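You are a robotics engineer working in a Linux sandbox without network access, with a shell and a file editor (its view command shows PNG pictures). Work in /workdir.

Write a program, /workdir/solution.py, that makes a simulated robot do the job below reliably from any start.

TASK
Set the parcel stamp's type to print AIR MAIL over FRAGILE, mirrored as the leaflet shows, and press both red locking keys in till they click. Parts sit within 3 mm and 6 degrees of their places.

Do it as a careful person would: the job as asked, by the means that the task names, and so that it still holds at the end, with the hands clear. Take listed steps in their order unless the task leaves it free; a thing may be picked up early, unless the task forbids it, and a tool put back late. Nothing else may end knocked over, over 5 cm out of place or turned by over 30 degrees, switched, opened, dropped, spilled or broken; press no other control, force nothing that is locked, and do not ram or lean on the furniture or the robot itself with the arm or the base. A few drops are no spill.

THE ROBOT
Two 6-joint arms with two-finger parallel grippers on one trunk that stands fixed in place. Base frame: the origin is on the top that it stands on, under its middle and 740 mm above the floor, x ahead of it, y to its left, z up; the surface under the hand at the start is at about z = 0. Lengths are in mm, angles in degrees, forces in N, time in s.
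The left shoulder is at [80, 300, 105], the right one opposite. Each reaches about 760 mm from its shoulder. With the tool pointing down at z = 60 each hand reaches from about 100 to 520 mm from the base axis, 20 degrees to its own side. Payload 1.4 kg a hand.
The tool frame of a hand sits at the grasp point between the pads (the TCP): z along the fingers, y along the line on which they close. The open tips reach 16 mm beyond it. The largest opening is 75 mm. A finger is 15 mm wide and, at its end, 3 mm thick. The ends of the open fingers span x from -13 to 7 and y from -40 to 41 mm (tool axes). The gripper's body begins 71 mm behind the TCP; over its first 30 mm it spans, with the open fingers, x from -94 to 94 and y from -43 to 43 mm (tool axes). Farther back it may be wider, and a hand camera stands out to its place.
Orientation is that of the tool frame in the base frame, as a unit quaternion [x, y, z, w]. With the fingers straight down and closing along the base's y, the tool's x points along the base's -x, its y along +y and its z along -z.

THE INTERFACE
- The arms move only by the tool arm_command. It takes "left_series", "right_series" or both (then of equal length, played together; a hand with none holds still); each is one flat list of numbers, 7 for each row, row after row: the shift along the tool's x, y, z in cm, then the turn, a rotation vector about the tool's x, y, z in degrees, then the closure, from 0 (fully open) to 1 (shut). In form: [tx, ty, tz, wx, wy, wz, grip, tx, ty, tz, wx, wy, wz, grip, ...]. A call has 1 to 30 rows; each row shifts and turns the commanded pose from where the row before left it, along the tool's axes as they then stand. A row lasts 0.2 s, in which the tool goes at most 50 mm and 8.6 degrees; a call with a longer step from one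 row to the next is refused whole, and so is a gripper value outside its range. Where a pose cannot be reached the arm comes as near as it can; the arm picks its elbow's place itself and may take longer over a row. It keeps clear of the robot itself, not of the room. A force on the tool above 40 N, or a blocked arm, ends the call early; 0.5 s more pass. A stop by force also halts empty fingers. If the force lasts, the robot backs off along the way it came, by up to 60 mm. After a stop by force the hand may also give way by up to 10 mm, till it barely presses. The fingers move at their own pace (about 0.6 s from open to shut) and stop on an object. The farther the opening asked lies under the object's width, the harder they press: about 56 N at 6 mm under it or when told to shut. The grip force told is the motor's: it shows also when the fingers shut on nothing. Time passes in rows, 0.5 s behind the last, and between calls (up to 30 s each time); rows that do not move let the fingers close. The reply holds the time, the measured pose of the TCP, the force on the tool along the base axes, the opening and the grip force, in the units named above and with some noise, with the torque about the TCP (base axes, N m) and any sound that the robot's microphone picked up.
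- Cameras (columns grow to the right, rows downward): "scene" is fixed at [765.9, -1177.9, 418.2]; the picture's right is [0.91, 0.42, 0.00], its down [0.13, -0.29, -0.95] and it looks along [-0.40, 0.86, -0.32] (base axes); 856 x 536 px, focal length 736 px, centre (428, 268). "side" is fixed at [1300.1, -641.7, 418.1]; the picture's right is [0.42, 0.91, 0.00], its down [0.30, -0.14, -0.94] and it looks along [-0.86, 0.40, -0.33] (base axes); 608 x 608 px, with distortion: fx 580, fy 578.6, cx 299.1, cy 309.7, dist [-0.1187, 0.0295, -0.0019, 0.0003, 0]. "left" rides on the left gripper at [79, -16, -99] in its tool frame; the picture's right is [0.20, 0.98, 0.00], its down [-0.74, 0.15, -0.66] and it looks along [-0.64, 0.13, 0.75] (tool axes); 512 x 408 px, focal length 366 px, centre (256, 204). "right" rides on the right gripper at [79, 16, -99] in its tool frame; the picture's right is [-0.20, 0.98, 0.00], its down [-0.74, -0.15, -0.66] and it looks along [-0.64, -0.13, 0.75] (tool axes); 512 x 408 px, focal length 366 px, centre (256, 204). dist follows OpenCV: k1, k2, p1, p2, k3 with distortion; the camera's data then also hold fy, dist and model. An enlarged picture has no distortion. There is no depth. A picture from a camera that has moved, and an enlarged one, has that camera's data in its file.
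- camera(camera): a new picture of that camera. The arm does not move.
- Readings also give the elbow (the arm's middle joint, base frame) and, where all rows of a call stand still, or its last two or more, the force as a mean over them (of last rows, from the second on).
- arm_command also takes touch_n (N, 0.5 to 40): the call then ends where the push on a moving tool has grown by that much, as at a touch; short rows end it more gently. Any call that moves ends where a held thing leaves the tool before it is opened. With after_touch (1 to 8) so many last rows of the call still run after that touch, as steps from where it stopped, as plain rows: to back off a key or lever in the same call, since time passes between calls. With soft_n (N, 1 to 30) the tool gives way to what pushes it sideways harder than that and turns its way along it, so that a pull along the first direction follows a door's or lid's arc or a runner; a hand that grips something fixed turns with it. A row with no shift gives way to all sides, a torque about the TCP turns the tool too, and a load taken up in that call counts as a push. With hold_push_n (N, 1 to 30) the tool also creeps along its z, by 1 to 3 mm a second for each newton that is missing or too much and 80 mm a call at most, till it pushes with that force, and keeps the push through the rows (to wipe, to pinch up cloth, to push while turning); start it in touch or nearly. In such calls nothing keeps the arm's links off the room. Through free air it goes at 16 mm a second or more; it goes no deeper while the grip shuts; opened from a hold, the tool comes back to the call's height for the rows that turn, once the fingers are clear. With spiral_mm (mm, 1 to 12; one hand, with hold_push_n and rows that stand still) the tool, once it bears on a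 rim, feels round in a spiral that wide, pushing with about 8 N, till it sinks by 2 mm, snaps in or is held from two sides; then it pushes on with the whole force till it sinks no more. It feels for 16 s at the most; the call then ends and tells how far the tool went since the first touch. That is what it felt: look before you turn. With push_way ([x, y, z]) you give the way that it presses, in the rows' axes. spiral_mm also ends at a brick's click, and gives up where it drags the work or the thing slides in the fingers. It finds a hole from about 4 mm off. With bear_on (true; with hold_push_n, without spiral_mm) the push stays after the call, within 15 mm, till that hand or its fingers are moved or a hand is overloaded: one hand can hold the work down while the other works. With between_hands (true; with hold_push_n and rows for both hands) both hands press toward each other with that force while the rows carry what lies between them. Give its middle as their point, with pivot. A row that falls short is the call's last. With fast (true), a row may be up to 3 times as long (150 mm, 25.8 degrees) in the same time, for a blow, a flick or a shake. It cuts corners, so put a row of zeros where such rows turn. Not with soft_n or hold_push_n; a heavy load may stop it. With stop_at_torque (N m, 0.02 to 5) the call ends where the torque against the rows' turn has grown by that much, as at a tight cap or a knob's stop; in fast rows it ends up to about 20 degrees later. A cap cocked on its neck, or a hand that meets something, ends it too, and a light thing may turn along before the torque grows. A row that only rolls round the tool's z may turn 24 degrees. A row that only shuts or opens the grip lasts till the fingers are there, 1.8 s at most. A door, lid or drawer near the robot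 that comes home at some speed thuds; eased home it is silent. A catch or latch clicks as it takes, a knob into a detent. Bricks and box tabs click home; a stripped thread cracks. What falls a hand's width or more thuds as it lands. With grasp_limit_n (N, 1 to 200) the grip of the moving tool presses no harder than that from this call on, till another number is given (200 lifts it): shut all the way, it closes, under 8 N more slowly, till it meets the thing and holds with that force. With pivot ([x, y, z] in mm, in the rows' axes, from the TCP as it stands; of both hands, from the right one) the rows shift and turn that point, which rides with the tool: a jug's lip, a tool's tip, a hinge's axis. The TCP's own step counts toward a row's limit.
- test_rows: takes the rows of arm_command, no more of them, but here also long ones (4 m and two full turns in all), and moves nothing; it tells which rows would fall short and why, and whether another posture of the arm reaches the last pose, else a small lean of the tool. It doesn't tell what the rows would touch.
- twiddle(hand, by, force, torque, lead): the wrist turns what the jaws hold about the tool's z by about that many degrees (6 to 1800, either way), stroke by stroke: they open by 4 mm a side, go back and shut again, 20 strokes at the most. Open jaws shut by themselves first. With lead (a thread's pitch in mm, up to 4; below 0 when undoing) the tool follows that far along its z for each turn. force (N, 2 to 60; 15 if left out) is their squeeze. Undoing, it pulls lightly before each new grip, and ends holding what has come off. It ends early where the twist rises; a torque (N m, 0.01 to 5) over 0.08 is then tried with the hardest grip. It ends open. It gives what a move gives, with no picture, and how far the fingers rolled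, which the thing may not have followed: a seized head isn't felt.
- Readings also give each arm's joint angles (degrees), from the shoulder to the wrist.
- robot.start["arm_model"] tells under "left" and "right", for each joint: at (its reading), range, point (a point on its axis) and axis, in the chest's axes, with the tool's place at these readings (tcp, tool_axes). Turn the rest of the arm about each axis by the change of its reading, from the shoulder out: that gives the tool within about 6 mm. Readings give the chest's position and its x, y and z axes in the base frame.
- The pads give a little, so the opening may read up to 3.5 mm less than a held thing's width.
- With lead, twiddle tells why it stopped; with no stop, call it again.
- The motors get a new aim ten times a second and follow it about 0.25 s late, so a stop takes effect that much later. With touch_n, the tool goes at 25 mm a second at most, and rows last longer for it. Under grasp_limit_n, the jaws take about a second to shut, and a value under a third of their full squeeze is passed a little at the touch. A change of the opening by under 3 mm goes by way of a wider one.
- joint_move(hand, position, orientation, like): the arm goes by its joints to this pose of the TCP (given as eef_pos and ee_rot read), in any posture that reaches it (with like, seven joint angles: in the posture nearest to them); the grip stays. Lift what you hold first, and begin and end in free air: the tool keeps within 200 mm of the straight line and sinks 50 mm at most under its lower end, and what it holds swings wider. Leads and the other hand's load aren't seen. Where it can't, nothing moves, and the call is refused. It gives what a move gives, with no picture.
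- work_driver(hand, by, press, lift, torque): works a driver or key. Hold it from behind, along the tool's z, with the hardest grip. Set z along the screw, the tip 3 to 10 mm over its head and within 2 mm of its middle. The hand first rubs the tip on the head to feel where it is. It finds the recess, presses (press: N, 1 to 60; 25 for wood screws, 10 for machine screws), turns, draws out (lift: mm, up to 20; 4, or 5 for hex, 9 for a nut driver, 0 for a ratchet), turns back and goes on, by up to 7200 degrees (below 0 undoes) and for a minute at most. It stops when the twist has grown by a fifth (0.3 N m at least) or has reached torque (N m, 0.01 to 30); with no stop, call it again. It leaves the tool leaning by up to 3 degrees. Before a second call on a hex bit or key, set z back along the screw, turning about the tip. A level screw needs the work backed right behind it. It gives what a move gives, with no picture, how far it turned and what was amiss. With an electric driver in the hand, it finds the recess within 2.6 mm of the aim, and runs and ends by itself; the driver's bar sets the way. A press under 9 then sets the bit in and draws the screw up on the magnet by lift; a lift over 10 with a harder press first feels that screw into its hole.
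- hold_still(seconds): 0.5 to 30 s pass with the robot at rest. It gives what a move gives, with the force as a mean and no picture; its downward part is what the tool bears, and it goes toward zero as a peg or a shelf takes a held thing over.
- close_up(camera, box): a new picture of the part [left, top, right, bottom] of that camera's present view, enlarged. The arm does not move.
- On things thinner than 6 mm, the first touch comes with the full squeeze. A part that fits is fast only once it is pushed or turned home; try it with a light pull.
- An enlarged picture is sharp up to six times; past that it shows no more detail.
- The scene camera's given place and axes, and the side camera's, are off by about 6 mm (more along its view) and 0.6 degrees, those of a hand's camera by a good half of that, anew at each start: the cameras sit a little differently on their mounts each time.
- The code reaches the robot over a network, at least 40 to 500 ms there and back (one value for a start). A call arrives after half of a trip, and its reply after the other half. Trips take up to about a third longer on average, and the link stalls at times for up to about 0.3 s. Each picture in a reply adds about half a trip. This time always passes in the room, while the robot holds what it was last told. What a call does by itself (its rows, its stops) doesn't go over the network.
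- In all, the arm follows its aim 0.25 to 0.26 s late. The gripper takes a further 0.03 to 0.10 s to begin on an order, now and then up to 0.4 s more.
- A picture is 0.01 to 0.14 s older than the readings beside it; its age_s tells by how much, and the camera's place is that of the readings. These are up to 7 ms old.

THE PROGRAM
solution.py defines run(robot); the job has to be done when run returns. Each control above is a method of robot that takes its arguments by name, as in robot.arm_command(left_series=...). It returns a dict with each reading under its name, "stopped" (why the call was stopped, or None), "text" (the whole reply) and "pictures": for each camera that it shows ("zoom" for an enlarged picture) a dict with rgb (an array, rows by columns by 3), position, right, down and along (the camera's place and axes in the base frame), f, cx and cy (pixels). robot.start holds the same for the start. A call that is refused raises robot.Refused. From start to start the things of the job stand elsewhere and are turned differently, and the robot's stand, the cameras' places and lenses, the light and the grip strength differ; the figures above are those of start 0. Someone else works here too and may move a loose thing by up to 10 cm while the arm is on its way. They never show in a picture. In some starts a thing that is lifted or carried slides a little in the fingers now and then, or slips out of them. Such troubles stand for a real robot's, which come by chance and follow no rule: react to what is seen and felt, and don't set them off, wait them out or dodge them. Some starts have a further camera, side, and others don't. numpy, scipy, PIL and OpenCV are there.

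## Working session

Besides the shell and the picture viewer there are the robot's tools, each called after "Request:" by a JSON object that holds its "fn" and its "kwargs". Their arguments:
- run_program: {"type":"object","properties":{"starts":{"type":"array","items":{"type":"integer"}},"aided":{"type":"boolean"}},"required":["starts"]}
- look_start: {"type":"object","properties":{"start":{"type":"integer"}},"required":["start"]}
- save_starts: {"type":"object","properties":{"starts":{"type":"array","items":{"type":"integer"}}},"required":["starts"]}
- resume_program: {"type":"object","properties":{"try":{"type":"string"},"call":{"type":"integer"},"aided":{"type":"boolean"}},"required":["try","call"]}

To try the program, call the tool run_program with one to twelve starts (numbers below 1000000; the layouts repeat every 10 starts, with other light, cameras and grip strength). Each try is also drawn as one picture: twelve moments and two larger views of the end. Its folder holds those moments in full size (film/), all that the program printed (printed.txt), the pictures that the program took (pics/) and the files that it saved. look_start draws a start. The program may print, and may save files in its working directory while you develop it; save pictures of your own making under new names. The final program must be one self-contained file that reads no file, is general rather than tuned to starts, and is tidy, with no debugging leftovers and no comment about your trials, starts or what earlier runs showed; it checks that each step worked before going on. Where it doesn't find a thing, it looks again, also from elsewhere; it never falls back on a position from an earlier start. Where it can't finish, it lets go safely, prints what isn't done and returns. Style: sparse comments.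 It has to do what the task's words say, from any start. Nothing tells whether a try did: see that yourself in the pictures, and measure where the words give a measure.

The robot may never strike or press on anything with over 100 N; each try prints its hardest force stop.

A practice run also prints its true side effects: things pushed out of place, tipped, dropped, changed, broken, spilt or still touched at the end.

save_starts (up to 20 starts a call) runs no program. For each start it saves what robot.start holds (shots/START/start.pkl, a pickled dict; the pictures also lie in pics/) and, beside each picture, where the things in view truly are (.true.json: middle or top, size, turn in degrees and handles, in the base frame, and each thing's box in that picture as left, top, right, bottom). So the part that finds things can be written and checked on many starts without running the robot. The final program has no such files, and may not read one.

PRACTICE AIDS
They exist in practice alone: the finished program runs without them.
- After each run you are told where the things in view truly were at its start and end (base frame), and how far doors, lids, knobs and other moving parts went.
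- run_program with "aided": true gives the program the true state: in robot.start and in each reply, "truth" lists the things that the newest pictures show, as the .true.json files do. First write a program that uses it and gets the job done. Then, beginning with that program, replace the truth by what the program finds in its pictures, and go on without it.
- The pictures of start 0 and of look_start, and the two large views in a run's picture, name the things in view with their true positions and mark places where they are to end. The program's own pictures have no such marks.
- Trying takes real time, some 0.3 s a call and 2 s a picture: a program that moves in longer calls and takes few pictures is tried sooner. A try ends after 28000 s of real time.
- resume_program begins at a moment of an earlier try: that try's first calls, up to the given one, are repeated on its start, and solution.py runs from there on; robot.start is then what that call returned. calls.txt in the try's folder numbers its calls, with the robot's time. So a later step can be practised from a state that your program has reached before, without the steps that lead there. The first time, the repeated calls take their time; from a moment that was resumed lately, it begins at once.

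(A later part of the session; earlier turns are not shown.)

View /workdir/v/a.png

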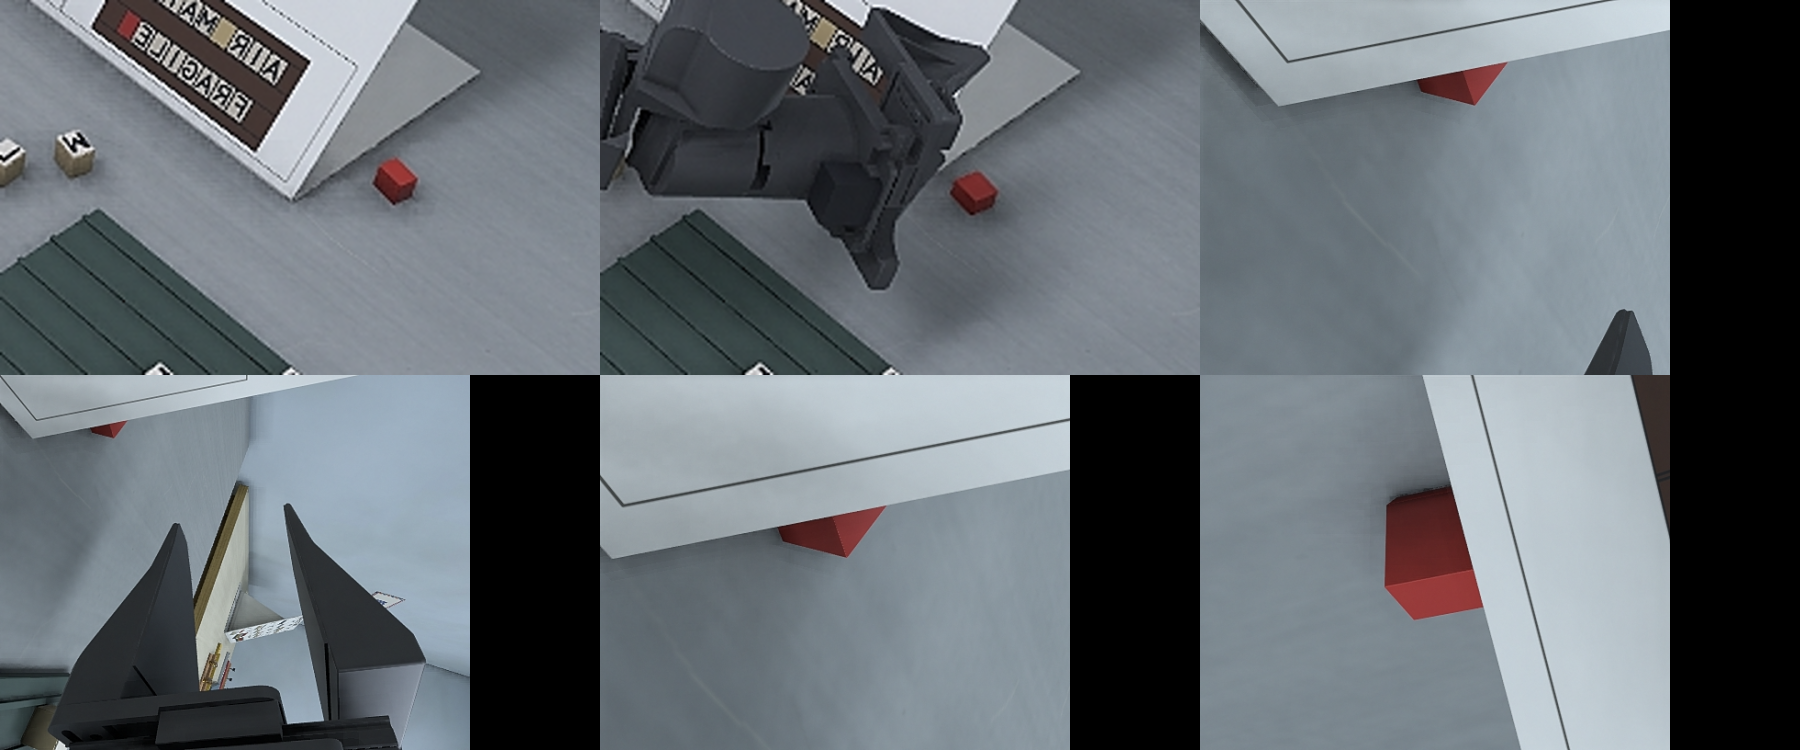

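```bash
cd /workdir; ls; wc -l src/*.py; ls runs | tail -12; ls dev
```

```text
dev
pics
runs
shots
solution.py
src
start0
v
    72 src/p1_geom.py
    62 src/p2_kin.py
   173 src/p3_view.py
   193 src/p4_stamp.py
   301 src/p5_parts.py
    90 src/p6_room.py
   136 src/p7_arm.py
   388 src/p8_scene.py
   457 src/p91_hand.py
   267 src/p92_set.py
   155 src/p93_run.py
  2294 total
035_start34
036_start44
037_start44
038_start41
038_start43
039_start41
040_start41
041_start50
041_start52
041_start53
041_start57
043_start52
armfit.py
build.py
ck.py
core0.py
dbg.py
e10.py
e11.py
e12.py
e13.py
e14.py
e15.py
e16.py
e17.py
e18.py
e19.py
e2.py
e20.py
e21.py
e22.py
e23.py
e24.py
e3.py
e4.py
e5.py
e6.py
e7.py
e8.py
e9.py
ed.py
faces.pkl
fing.py
fing2.py
foot.pkl
kin0.py
layouts.pkl
lib.py
mock.py
mont.py
ov.py
pics.py
set1.pkl
src_bak1
src_bak2
src_bak3
src_bak4
src_bak5
src_bak6
t1.py
t_blk.py
t_cal.py
t_cal2.py
t_cal3.py
t_dims.py
t_drag.py
t_e.py
t_far.py
t_far10.py
t_far11.py
t_far2.py
t_far3.py
t_far4.py
t_far5.py
t_far6.py
t_far7.py
t_far8.py
t_far9.py
t_font.py
t_foot.py
t_foot2.py
t_foot3.py
t_foot4.py
t_gap.py
t_hid.py
t_hold.py
t_ins.py
t_ins2.py
t_key.py
t_key2.py
t_key3.py
t_key4.py
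t_key5.py
t_lay.py
t_m.py
t_map.py
t_meas.py
t_meas2.py
t_meas3.py
t_meas4.py
t_near.py
t_pink.py
t_plan.py
t_probe.py
t_reach.py
t_read.py
t_rr.py
t_set.py
t_set2.py
t_set3.py
t_shape.py
t_tmp.py
t_wd.py
t_x.py
t_z.py
util.py
vis0.py
vis1.py
vis2.py
watch.py
```

```bash
cd /workdir/src; cat p1_geom.py p2_kin.py p3_view.py p4_stamp.py
```

```text
"""Sets a parcel stamp's type to AIR MAIL over FRAGILE and locks both rows, with the right arm."""
import contextlib
import copy
import itertools
import math

import cv2
import numpy as np
from scipy.optimize import least_squares
from scipy.spatial.transform import Rotation

norm = np.linalg.norm


# ---------------------------------------------------------------- geometry

def rot(vector):
    return cv2.Rodrigues(np.radians(np.asarray(vector, float)))[0]


def rotvec(R):
    return np.degrees(Rotation.from_matrix(R[:3, :3]).as_rotvec())


def rx(a):
    c, s = math.cos(math.radians(a)), math.sin(math.radians(a))
    return np.array([[1, 0, 0], [0, c, -s], [0, s, c]])


def ry(a):
    c, s = math.cos(math.radians(a)), math.sin(math.radians(a))
    return np.array([[c, 0, s], [0, 1, 0], [-s, 0, c]])


def rz(a):
    c, s = math.cos(math.radians(a)), math.sin(math.radians(a))
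    return np.array([[c, -s, 0], [s, c, 0], [0, 0, 1]])


def pose(R=np.eye(3), p=(0, 0, 0)):
    T = np.eye(4)
    T[:3, :3], T[:3, 3] = R, p
    return T


def shift(x=0, y=0, z=0):
    return pose(p=(x, y, z))


def inv(T):
    return pose(T[:3, :3].T, -T[:3, :3].T @ T[:3, 3])


def apply(T, points):
    return np.asarray(points, float) @ T[:3, :3].T + T[:3, 3]


def gap(A, B):
    """Distance and angle between two poses."""
    return norm(A[:3, 3] - B[:3, 3]), norm(rotvec(A[:3, :3].T @ B[:3, :3]))


def heading(v):
    return math.degrees(math.atan2(v[1], v[0]))


def wrap(angle, period=360):
    return (angle + period / 2) % period - period / 2


def corners(lo, hi):
    return np.array(list(itertools.product(*zip(lo, hi))), float)


# ---------------------------------------------------------------- the right arm's build

BASE = np.array([60., -300, 105])
LOW = np.array([-148., -88, 26, -88, 2, -118])  # the elbow is straight at 13.8, and unsteady near that
HIGH = np.array([173., 118, 175, 88, 178, 118])
DOWN = np.diag([-1., 1, -1])
UPPER_ARM, FOREARM, WRIST_DROP = 264, np.array([245., 0, 60]), 74
WRIST_TO_TCP = np.array([44, 0, 166.3])
FULL_OPENING = 75
PARKED = np.array([0., -25, 65, 84, 90, 0])


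def chain(q):
    """The tool's pose, and a point on each joint's axis with that axis."""
    yaw = rz(q[0])
    shoulder = BASE + 20 * yaw[:, 0]
    elbow = shoulder + yaw @ ry(q[1])[:, 2] * UPPER_ARM
    knuckle = elbow + yaw @ ry(q[1] + q[2] - 90) @ FOREARM
    pitch = yaw @ ry(q[1] + q[2] + q[3] - 180)
    wrist = knuckle - WRIST_DROP * pitch[:, 2]
    R = pitch @ rx(90 - q[4]) @ rz(-q[5]) @ DOWN
    points = np.array([BASE, shoulder, elbow, knuckle, wrist, wrist])
    axes = np.array([yaw[:, 2], yaw[:, 1], yaw[:, 1], yaw[:, 1], -pitch[:, 0], R[:, 2]])
    return pose(R, wrist + R @ WRIST_TO_TCP), points, axes


def fk(q):
    return chain(q)[0]


def ik(T):
    """Joint angles for a pose; one out of reach gives angles out of range."""
    wrist = T[:3, 3] - T[:3, :3] @ WRIST_TO_TCP - BASE
    q0 = heading(wrist)
    R = rz(-q0) @ T[:3, :3] @ DOWN
    pitch = math.atan2(R[0, 2], R[2, 2])
    r = math.hypot(*wrist[:2]) - 20 + WRIST_DROP * math.sin(pitch)
    z = wrist[2] + WRIST_DROP * math.cos(pitch)

    def angle(a, b, opposite):
        return math.degrees(math.acos(min(1, max(-1, (a * a + b * b - opposite ** 2) / (2 * a * b)))))

    span, forearm = math.hypot(r, z), math.hypot(*FOREARM)
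    q1 = heading((z, r)) - angle(UPPER_ARM, span, forearm)
    q2 = 180 - angle(UPPER_ARM, forearm, span) + heading(FOREARM[::2])
    lean = math.degrees(math.asin(min(1, max(-1, R[1, 2]))))
    return np.array([q0, q1, q2, math.degrees(pitch) + 180 - q1 - q2, 90 + lean, -heading((R[1, 1], R[1, 0]))])


def polar(azimuth, radius, height, tilt=0, roll=0):
    """A tool pose about the arm's base; a positive tilt points the fingers outward."""
    turn = rz(azimuth)
    return pose(turn @ ry(-tilt) @ DOWN @ rz(roll), turn[:, 0] * radius + (*BASE[:2], height))


def finger_hulls(opening):
    tip = [(7, 0, 16), (7, 3, 16), (-4, 0, 16), (-4, 3, 16), (7, 0, -15), (7, 9, -15), (-33, 0, -15), (-33, 4, -15)]
    root = [(7, 0, -15), (7, 9, -15), (-33, 0, -15), (7, 0, -60), (7, 24, -45), (7, 27, -60),
            (-52, 0, -35), (-52, 12, -35), (-94, 0, -51), (-94, 25, -60)]
    return [(np.array(hull) + (0, opening / 2, 0)) * (1, side, 1) for hull in (tip, root) for side in (-1, 1)]


# ---------------------------------------------------------------- pictures and edge fitting

def camera_pose(picture):
    return pose(np.column_stack([picture[k] for k in ("right", "down", "along")]), picture["position"])


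def sample(image, uv):
    flat = uv.reshape(-1, 2).astype(np.float32)
    grid = np.vstack([flat, np.zeros((1024 - len(flat) % 1024, 2), np.float32)]).reshape(-1, 1024, 2)
    values = cv2.remap(image, grid, None, cv2.INTER_LINEAR).reshape(-1, *image.shape[2:])
    return values[:len(flat)].reshape(uv.shape[:-1] + image.shape[2:])


class View:
    """A picture of the hand's camera; T is the camera's pose and `free` marks what nothing known hides."""

    def __init__(self, picture, opening):
        self.f, self.c = picture["f"], np.array([picture["cx"], picture["cy"]]) - .5
        self.told = self.T = camera_pose(picture)
        self.opening = opening
        self.log = np.log(cv2.GaussianBlur(picture["rgb"].astype(np.float32), (0, 0), .8) + 10)
        self.free = np.ones(self.log.shape[:2], np.uint8)
        self.screen = None  # boxes that may stand before what is fitted

    @property
    def eye(self):
        return self.T[:3, 3]

    def project(self, points):
        d = (points - self.eye) @ self.T[:3, :3]
        return self.c + self.f * d[..., :2] / np.maximum(d[..., 2:], 1)

    def on_level(self, uv, z):
        uv = (np.asarray(uv, float) - self.c) / self.f
        ray = np.concatenate([uv, np.ones_like(uv[..., :1])], -1) @ self.T[:3, :3].T
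        return self.eye + ray * (z - self.eye[2]) / np.minimum(ray[..., 2:], -1e-3)

    def scale(self, point):
        """Pixels per mm at a point."""
        return self.f / max(1, (point - self.eye) @ self.T[:3, 2])

    def outline(self, points, grow=0):
        """The mask of the convex hull of some points, grown by so many pixels."""
        mask = np.zeros_like(self.free)
        depth = (points - self.eye) @ self.T[:3, 2] - 10
        ahead, behind = points[depth > 0], points[depth <= 0]
        if len(ahead):
            share = (depth[depth > 0, None] / (depth[depth > 0, None] - depth[depth <= 0]))[..., None]
            cut = (ahead[:, None] + share * (behind - ahead[:, None])).reshape(-1, 3)
            hull = cv2.convexHull(self.project(np.vstack([ahead, cut])).round().astype(np.int32))
            cv2.fillPoly(mask, [hull], 1)
            if grow >= 1:
                cv2.polylines(mask, [hull], True, 1, int(2 * grow))
        return mask

    def hide(self, points, grow=0):
        self.free = self.free & (1 - self.outline(points, grow))

    def sees(self, points):
        return sample(self.free.astype(np.float32), self.project(points)) > .99

    def tint(self, white):
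        """Redness, yellowness and brightness of each pixel, against the table's."""
        r, g, b = np.moveaxis(self.log - white, -1, 0)
        return r - g, g - b, g


def dots(edges, step):
    """Points along edges (start, end, way to the darker side if known), with their directions and dark sides."""
    span = edges[:, 1] - edges[:, 0]
    counts = np.maximum(1, np.round(norm(span, axis=1) / step)).astype(int)
    index = np.repeat(np.arange(len(edges)), counts)
    share = np.concatenate([(np.arange(n) + .5) / n for n in counts])
    along = span / norm(span, axis=1, keepdims=True)
    return edges[index, 0] + share[:, None] * span[index], along[index], edges[index, 2]


def edge_normals(view, points, along, dark):
    uv = view.project(points)
    tangent = view.project(points + along) - uv
    normal = tangent[..., ::-1] * (1, -1) / (norm(tangent, axis=-1, keepdims=True) + 1e-9)
    return uv, normal, np.sign(((view.project(points + dark) - uv) * normal).sum(-1))


class EdgeMap:
    """How well a picture supports edges of given directions, within `slack` pixels."""

    def __init__(self, view, channel, slack, faint=.025):
        self.view = view
        gx, gy = (cv2.GaussianBlur(cv2.Sobel(channel, cv2.CV_32F, i, 1 - i) / 8, (0, 0), .7) for i in (1, 0))
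        size = np.sqrt(gx ** 2 + gy ** 2 + faint ** 2)
        gx, gy = gx / size * view.free, gy / size * view.free
        kernel = np.ones((int(slack) | 1,) * 2, np.uint8)
        maps = [np.maximum(math.cos(a) * gx + math.sin(a) * gy, 0) ** 8 for a in np.arange(24) * math.pi / 12]
        self.maps = np.array([cv2.GaussianBlur(cv2.dilate(m, kernel), (0, 0), slack / 2) for m in maps])

    def support(self, points, along, dark):
        uv, normal, sign = edge_normals(self.view, points, along, dark)
        way = np.round(np.arctan2(normal[..., 1], normal[..., 0]) * 12 / math.pi).astype(int) % 24
        last = np.array(self.view.free.shape[::-1]) - 1
        x, y = np.moveaxis(np.clip(uv.round(), 0, last).astype(int), -1, 0)
        seen = (self.view.free[y, x] > 0) & (x > 0) & (y > 0) & (x < last[0]) & (y < last[1])
        strength = np.maximum(self.maps[way, y, x] * (sign <= 0), self.maps[(way + 12) % 24, y, x] * (sign >= 0))
        return strength * seen, seen


def find_edges(view, points, along, dark, reach, colour=None):
    """For each model point: the nearest good edge across it, its normal, its weight, and whether it is in sight.

    With a colour map, an edge that has a dark side is one where that colour ends, whatever the brightness does."""
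    uv, normal, sign = edge_normals(view, points, along, dark)
    steps = np.arange(-math.ceil(reach) - 1, math.ceil(reach) + 1.1, .5)
    tangent = normal[:, ::-1] * (-1, 1)
    strip = (uv[:, None, None] + steps[:, None, None] * normal[:, None, None]
             + np.linspace(-3, 3, 5)[:, None] * tangent[:, None, None])
    profile = sample(view.log, strip).mean(2)
    seen = sample(view.free.astype(np.float32), strip).min(2) > .99
    change = profile[:, 2:] - profile[:, :-2]
    rise = change.sum(2)
    if colour is not None:
        rise = np.gradient(sample(colour, strip).mean(2), axis=1)[:, 1:-1] + .01 * sign[:, None]
        change[sign != 0] = 2.5 * (change - change.mean(2, keepdims=True))[sign != 0]
    size = norm(change, axis=2) * (seen[:, 2:] & seen[:, :-2])
    left, mid, right, steps = size[:, :-2], size[:, 1:-1], size[:, 2:], steps[2:-2]
    peak = (mid >= left) & (mid > right) & (left * right > 0) & (rise[:, 1:-1] * sign[:, None] <= 0)
    best = (peak * mid / (mid + .1) * np.exp(-(steps / reach) ** 2)).argmax(1)
    left, mid, right, peak = (a[np.arange(len(best)), best] for a in (left, mid, right, peak))
    offset = steps[best] + peak * .25 * (right - left) / np.maximum(2 * mid - left - right, 1e-6)
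    seen = seen[:, seen.shape[1] // 2]
    if view.screen:
        seen = seen & ~view.screen.screens(view.eye, points)
    return uv + offset[:, None] * normal, normal, seen * peak * mid ** 2 / (mid ** 2 + .035 ** 2), seen


class Fit:
    """Moves a model's pose T until its edges lie on a picture's. `doubt` is how far T may be off (mm, degrees)."""

    def __init__(self, view, T, model, reaches, step, doubt, axes=np.eye(3), near=1., colour=None):
        self.view, prior = view, T
        frame = np.kron(np.eye(2), axes)
        stiffness = frame @ np.diag(1 / np.square(doubt)) @ frame.T
        for reach in reaches:
            local, along, dark = dots(model(apply(inv(T), view.eye)), step)
            found, normal, weight, seen = find_edges(
                view, apply(T, local), along @ T[:3, :3].T, dark @ T[:3, :3].T, reach, colour)
            for _ in range(3):
                points = apply(T, local)
                uv = view.project(points)
                miss = ((found - uv) * normal).sum(1)
                slope = np.stack([((view.project(points + e) - uv) * normal).sum(1) for e in np.eye(3) / 100], 1) * 100
                J = np.hstack([slope, np.radians(np.cross(points - T[:3, 3], slope))])
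                trust = weight / (near ** 2 * (1 + (miss / (.3 * reach + .2)) ** 2) ** 2)
                self.information = J.T @ (J * trust[:, None])
                move = np.linalg.solve(self.information + stiffness, J.T @ (trust * miss) + stiffness @ twist(T, prior))
                T = pose(rot(move[3:]) @ T[:3, :3], T[:3, 3] + move[:3])
        self.T, self.along, self.seen, self.local = T, along, seen, local
        self.hits = weight * (abs(miss) < near)

    def quality(self, which=True):
        return (self.hits * which).sum() / max(1, (self.seen & which).sum())


def twist(A, B):
    return np.r_[B[:3, 3] - A[:3, 3], rotvec(B[:3, :3] @ A[:3, :3].T)]


def table_colour(views):
    """The commonest colour that is not wood."""
    pixels = np.vstack([view.log[view.free > 0][::23] for view in views])
    redness = pixels[:, 0] - pixels[:, 2]
    return np.median(pixels[redness < np.percentile(redness, 20) + .25], 0)


# ---------------------------------------------------------------- the stamp and the leaflet

# The stamp's frame lies in the middle of its top: x along the rows, y toward the long row.
STAMP_TOP, STAMP_HALF = 76, (85.3, 40)
CHANNEL_DEPTH, CHANNEL_WIDTH = 8, 20.8
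CHAMFERS = (2, 1.2)  # of the middle rail and the outer ones
CHANNELS = ((20, 72.6), (-20, 64.4))  # middle line, half length
STAMP_BOXES = (((-85.5, -40, -20), (85.5, 40, 0)), ((-99, -53, -STAMP_TOP), (99, 53, -10)))
LEAFLET_HALF, LEAFLET_HEIGHT, LEAFLET_LEAN = 210, 300, 60
UNKNOWN = (0, 0, 0)


def stamp_edges(eye):
    (length, width), edges = STAMP_HALF, []
    for s in (-1, 1):
        edges += [((-length, s * width, 0), (length, s * width, 0), UNKNOWN),
                  ((s * length, -width, 0), (s * length, width, 0), UNKNOWN)]
        for middle, half in CHANNELS:
            y = middle + s * CHANNEL_WIDTH / 2
            for a, b, inward in np.array([((-half, y, 0), (half, y, 0), (0, -s, 0)),
                                          ((s * half, middle - 9, 0), (s * half, middle + 9, 0), (-s, 0, 0))]):
                edges.append((a, b, inward))
                if (eye - a) @ inward > .25 * eye[2]:
                    trim, floor = 3 * (b - a) / norm(b - a), (0, 0, -CHANNEL_DEPTH)
                    edges.append((a + trim + floor, b - trim + floor, -inward))
    return np.array(edges, float)


def rail_edges(eye):
    """The stamp as it shows from close by, where the chamfers of its rails stand out."""
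    (length, width), edges = STAMP_HALF, []
    walls = [(middle + s * CHANNEL_WIDTH / 2, -s, half) for middle, half in CHANNELS for s in (-1, 1)]
    for y, way, half in walls + [(s * width, s, length) for s in (-1, 1)]:
        chamfer = CHAMFERS[abs(y) > 20]
        lines = [(y - way * chamfer, 0, way)]
        if (eye[1] - y) * way > -.6 * eye[2]:
            lines.append((y, -chamfer, way * ((eye[1] - y) * way > 0 and half < length)))
        edges += [((-half, y, z), (half, y, z), (0, dark, 0)) for y, z, dark in lines]
    ends = stamp_edges(eye)
    return np.vstack([edges, ends[ends[:, 0, 0] == ends[:, 1, 0]]])


def fit_rails(view, T, parts):
    """The best close fit near a pose of the stamp and the parts set in it."""
    px = view.scale(view.on_level(np.array(view.free.shape[::-1]) / 2, STAMP_TOP))
    plates = [(*apply(part.T, [(x, side * 10.1, 10.9) for x in (-7, 7)]), (0, side, 0))
              for part in parts if part.kind in STROKES for side in (-1, 1)]
    points, along, dark = dots(np.vstack([rail_edges(apply(inv(T), view.eye))] + [[plate] for plate in plates]), 2.5)
    edges = np.stack([points - along, points + along, dark], 1)
    if parts:
        boxes = Boxes([(part.T, -part.size / 2 - (2, .5, 0), part.size / 2 + (2, .5, 0)) for part in parts])
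        edges = edges[~boxes.screens(apply(inv(T), view.eye), points)]
    fits = [Fit(view, T @ shift(0, y, z), lambda eye: edges, [max(2, px * mm) for mm in (1.5, 1, .7, .5)], 2.5,
                (1.2, 2, 1, .2, .2, .6), T[:3, :3], max(1, .35 * px))
            for y, z in itertools.product((0, -1.6, 1.6, -3.2, 3.2), (0, -2.5, 2.5))]
    return max(fits, key=lambda fit: fit.hits.sum() * (1 - norm(apply(inv(T), fit.T[:3, 3])[::2]) ** 2 / 400))


def stamp_merit(fit):
    across = abs(fit.along[:, 1]) > .5
    return ((fit.hits - .4 * fit.seen) * (1 + 2 * across)).sum()


def fully_seen(fit):
    across = abs(fit.along[:, 1]) > .5
    return fit.quality() > .65 and fit.quality(across) > .7 and fit.seen.mean() > .6 and fit.seen[across].mean() > .5


def wood_patch(view, white):
    """Pixels of the largest dark brown patch."""
    red, yellow, _ = view.tint(white)
    wood = ((red > .2) & (red < .9) & (yellow > 0) & (yellow < red)).astype(np.uint8) & view.free
    count, labels, stats, _ = cv2.connectedComponentsWithStats(cv2.morphologyEx(wood, cv2.MORPH_OPEN, np.ones((5, 5))))
    if count < 2:
        return np.zeros((0, 2), int)
    return np.argwhere(labels == 1 + stats[1:, cv2.CC_STAT_AREA].argmax())[:, ::-1]


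def grain_heading(view, patch):
    """The heading of the edges in a patch on the stamp's top, modulo 90 degrees."""
    gx, gy = (cv2.Sobel(view.log[..., 1], cv2.CV_32F, i, 1 - i)[patch[:, 1], patch[:, 0]] for i in (1, 0))
    size = np.hypot(gx, gy) + 1e-6
    way = view.on_level(patch + np.c_[-gy, gx] / size[:, None], STAMP_TOP) - view.on_level(patch, STAMP_TOP)
    return np.degrees(np.angle(np.minimum(size, .5) ** 2 @ np.exp(4j * np.arctan2(way[:, 1], way[:, 0])))) / 4


def search_stamp(view, guesses, span):
    """The best fit of the empty stamp within `span` mm of some guessed poses."""
    support, tries = EdgeMap(view, view.log.sum(2) * .6, 5).support, []
    grid = np.array(list(itertools.product(np.arange(-span, span + 1, 3.5), np.arange(-span, span + 1, 3.), [0])))
    for T in guesses:
        points, along, dark = (a @ T[:3, :3].T for a in dots(stamp_edges(apply(inv(T), view.eye)), 14))
        for farther in (.93, .965, 1, 1.035, 1.07):
            places = view.eye + (apply(T, grid) - view.eye) * farther
            strength, seen = support(places[:, None] + points, along, dark)
            score = (strength - .3 * seen).sum(1)
            tries.append((score.max(), pose(T[:3, :3], places[score.argmax()])))
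    tries.sort(key=lambda t: -t[0])
    fits = [Fit(view, T, stamp_edges, (8, 6, 4, 3, 2, 2), 4, [30] * 3 + [10] * 3) for _, T in tries[:2 + len(guesses)]]
    return max(fits, key=stamp_merit)


def leaflet_corners():
    """In the frame at the middle of its lower edge, x along that edge and y away from the reader."""
    up = rx(LEAFLET_LEAN)[:, 1] * LEAFLET_HEIGHT
    return np.array([(s * LEAFLET_HALF, 0, 2) + h * up for s, h in ((-1, 0), (1, 0), (1, 1), (-1, 1))])


def search_leaflet(views, stamp):
    """The leaflet's pose and the share of its outline that the pictures confirm."""
    a, b, c, d = leaflet_corners()
    outline = np.array([(a, b, (0, -1, 0)), (b, c, (1, 0, 0)), (c, d, UNKNOWN), (d, a, (-1, 0, 0))], float)
    maps = [EdgeMap(view, view.log[..., 0], 5, .02) for view in views]

    def rate(poses, edges):
        poses = np.array(poses)
        turned = [np.einsum("hij,nj->hni", poses[:, :3, :3], part) for part in dots(edges, 20)]
        turned[0] += poses[:, None, :3, 3]
        strength, seen = np.sum([m.support(*turned) for m in maps], 0).sum(2)
        return strength - .25 * seen, strength / np.maximum(seen, 30)

    ground = stamp @ shift(z=-STAMP_TOP)
    lines = [ground @ pose(rz(turn)) @ shift(y=depth) for turn in np.arange(-36, 37, 1.5) for depth in range(80, 420, 4)]
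    score, _ = rate(lines, outline[:1])
    poses = [lines[i] @ shift(x) for i in np.argsort(-score)[:25] for x in range(-320, 321, 4)]
    score, _ = rate(poses, outline)
    poses = [poses[score.argmax()] @ pose(rz(turn), (x, y, 0))
             for turn in (-1, -.5, 0, .5, 1) for x in range(-6, 7, 2) for y in range(-4, 5, 2)]
    score, share = rate(poses, outline)
    return poses[score.argmax()], share[score.argmax()]


# ---------------------------------------------------------------- from the arm's readings to its true pose

def finger_tips(views):
    """Pixels of the two fingertips, from many pictures in which only the fingers stay dark; None if unclear."""
    lightest = np.exp(np.percentile([view.log[..., 0] for view in views], 85, axis=0))
    dark = lightest < .6 * np.median(lightest[300:340, 100:150]) + .4 * np.median(lightest[:90])
    labels = cv2.connectedComponents(dark.astype(np.uint8))[1]
    tips = []
    for (left, right), root in (((110, 210), (320, 130)), ((320, 410), (300, 450))):
        rows, columns = np.nonzero(labels[:, left:right] == labels[root])
        if not dark[root] or not 100 < rows.min() < 210:
            return None
        top = rows <= rows.min() + 4
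        tips.append((left + columns[top].mean(), rows[top].mean()))
    return np.array(tips)


class Calibration:
    """The joints' offsets, the camera's seat on the hand, and the stamp's place."""

    SPREAD = np.array([3] * 5 + [.35] * 3 + [2.5] * 3)

    def __init__(self, told_mount):
        self.told_mount = told_mount
        self.adopt(np.zeros(len(self.SPREAD)))

    def adopt(self, x):
        self.x, self.offsets = x, np.r_[0, x[:5]]
        self.mount = self.told_mount @ pose(rot(x[5:8]), x[8:11])

    def true(self, told):
        return fk(ik(told) + self.offsets)

    def camera(self, view):
        return self.true(view.told @ inv(self.told_mount)) @ self.mount

    def solve(self, fits, tips=None):
        """Adjusts itself to fits of the stamp from many postures; gives the stamp's pose and each fit's misfit."""
        floor = np.diag(np.square([.5] * 3 + [.15] * 3))
        weights = [np.linalg.inv(np.linalg.cholesky(np.linalg.inv(fit.information) / 4 + floor)) for fit in fits]
        angles = [ik(fit.view.told @ inv(self.told_mount)) for fit in fits]
        view = fits[0].view

        def stamp_of(x):
            return pose(rz(x[-1]), (x[-3], x[-2], STAMP_TOP))

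        def misfits(x):
            self.adopt(x[:-3])
            misses = [weight @ twist(fit.T, fit.view.T @ inv(fk(q + self.offsets) @ self.mount) @ stamp_of(x))
                      for fit, weight, q in zip(fits, weights, angles)]
            if tips is not None:
                points = [(5.2, .8 + side * (view.opening / 2 + 2), 15.3) for side in (-1, 1)]
                misses.append((view.project(apply(view.T @ inv(self.mount), points)) - tips).ravel() / .7)
            return np.concatenate(misses + [x[:-3] / self.SPREAD])

        first = self.camera(view) @ inv(view.T) @ fits[0].T
        start = np.r_[self.x, first[:2, 3], heading(first[:, 0])]
        x = least_squares(misfits, start, loss="soft_l1", f_scale=2, max_nfev=30, ftol=1e-4).x
        return stamp_of(x), norm(misfits(x)[:6 * len(fits)].reshape(-1, 6), axis=1)
```

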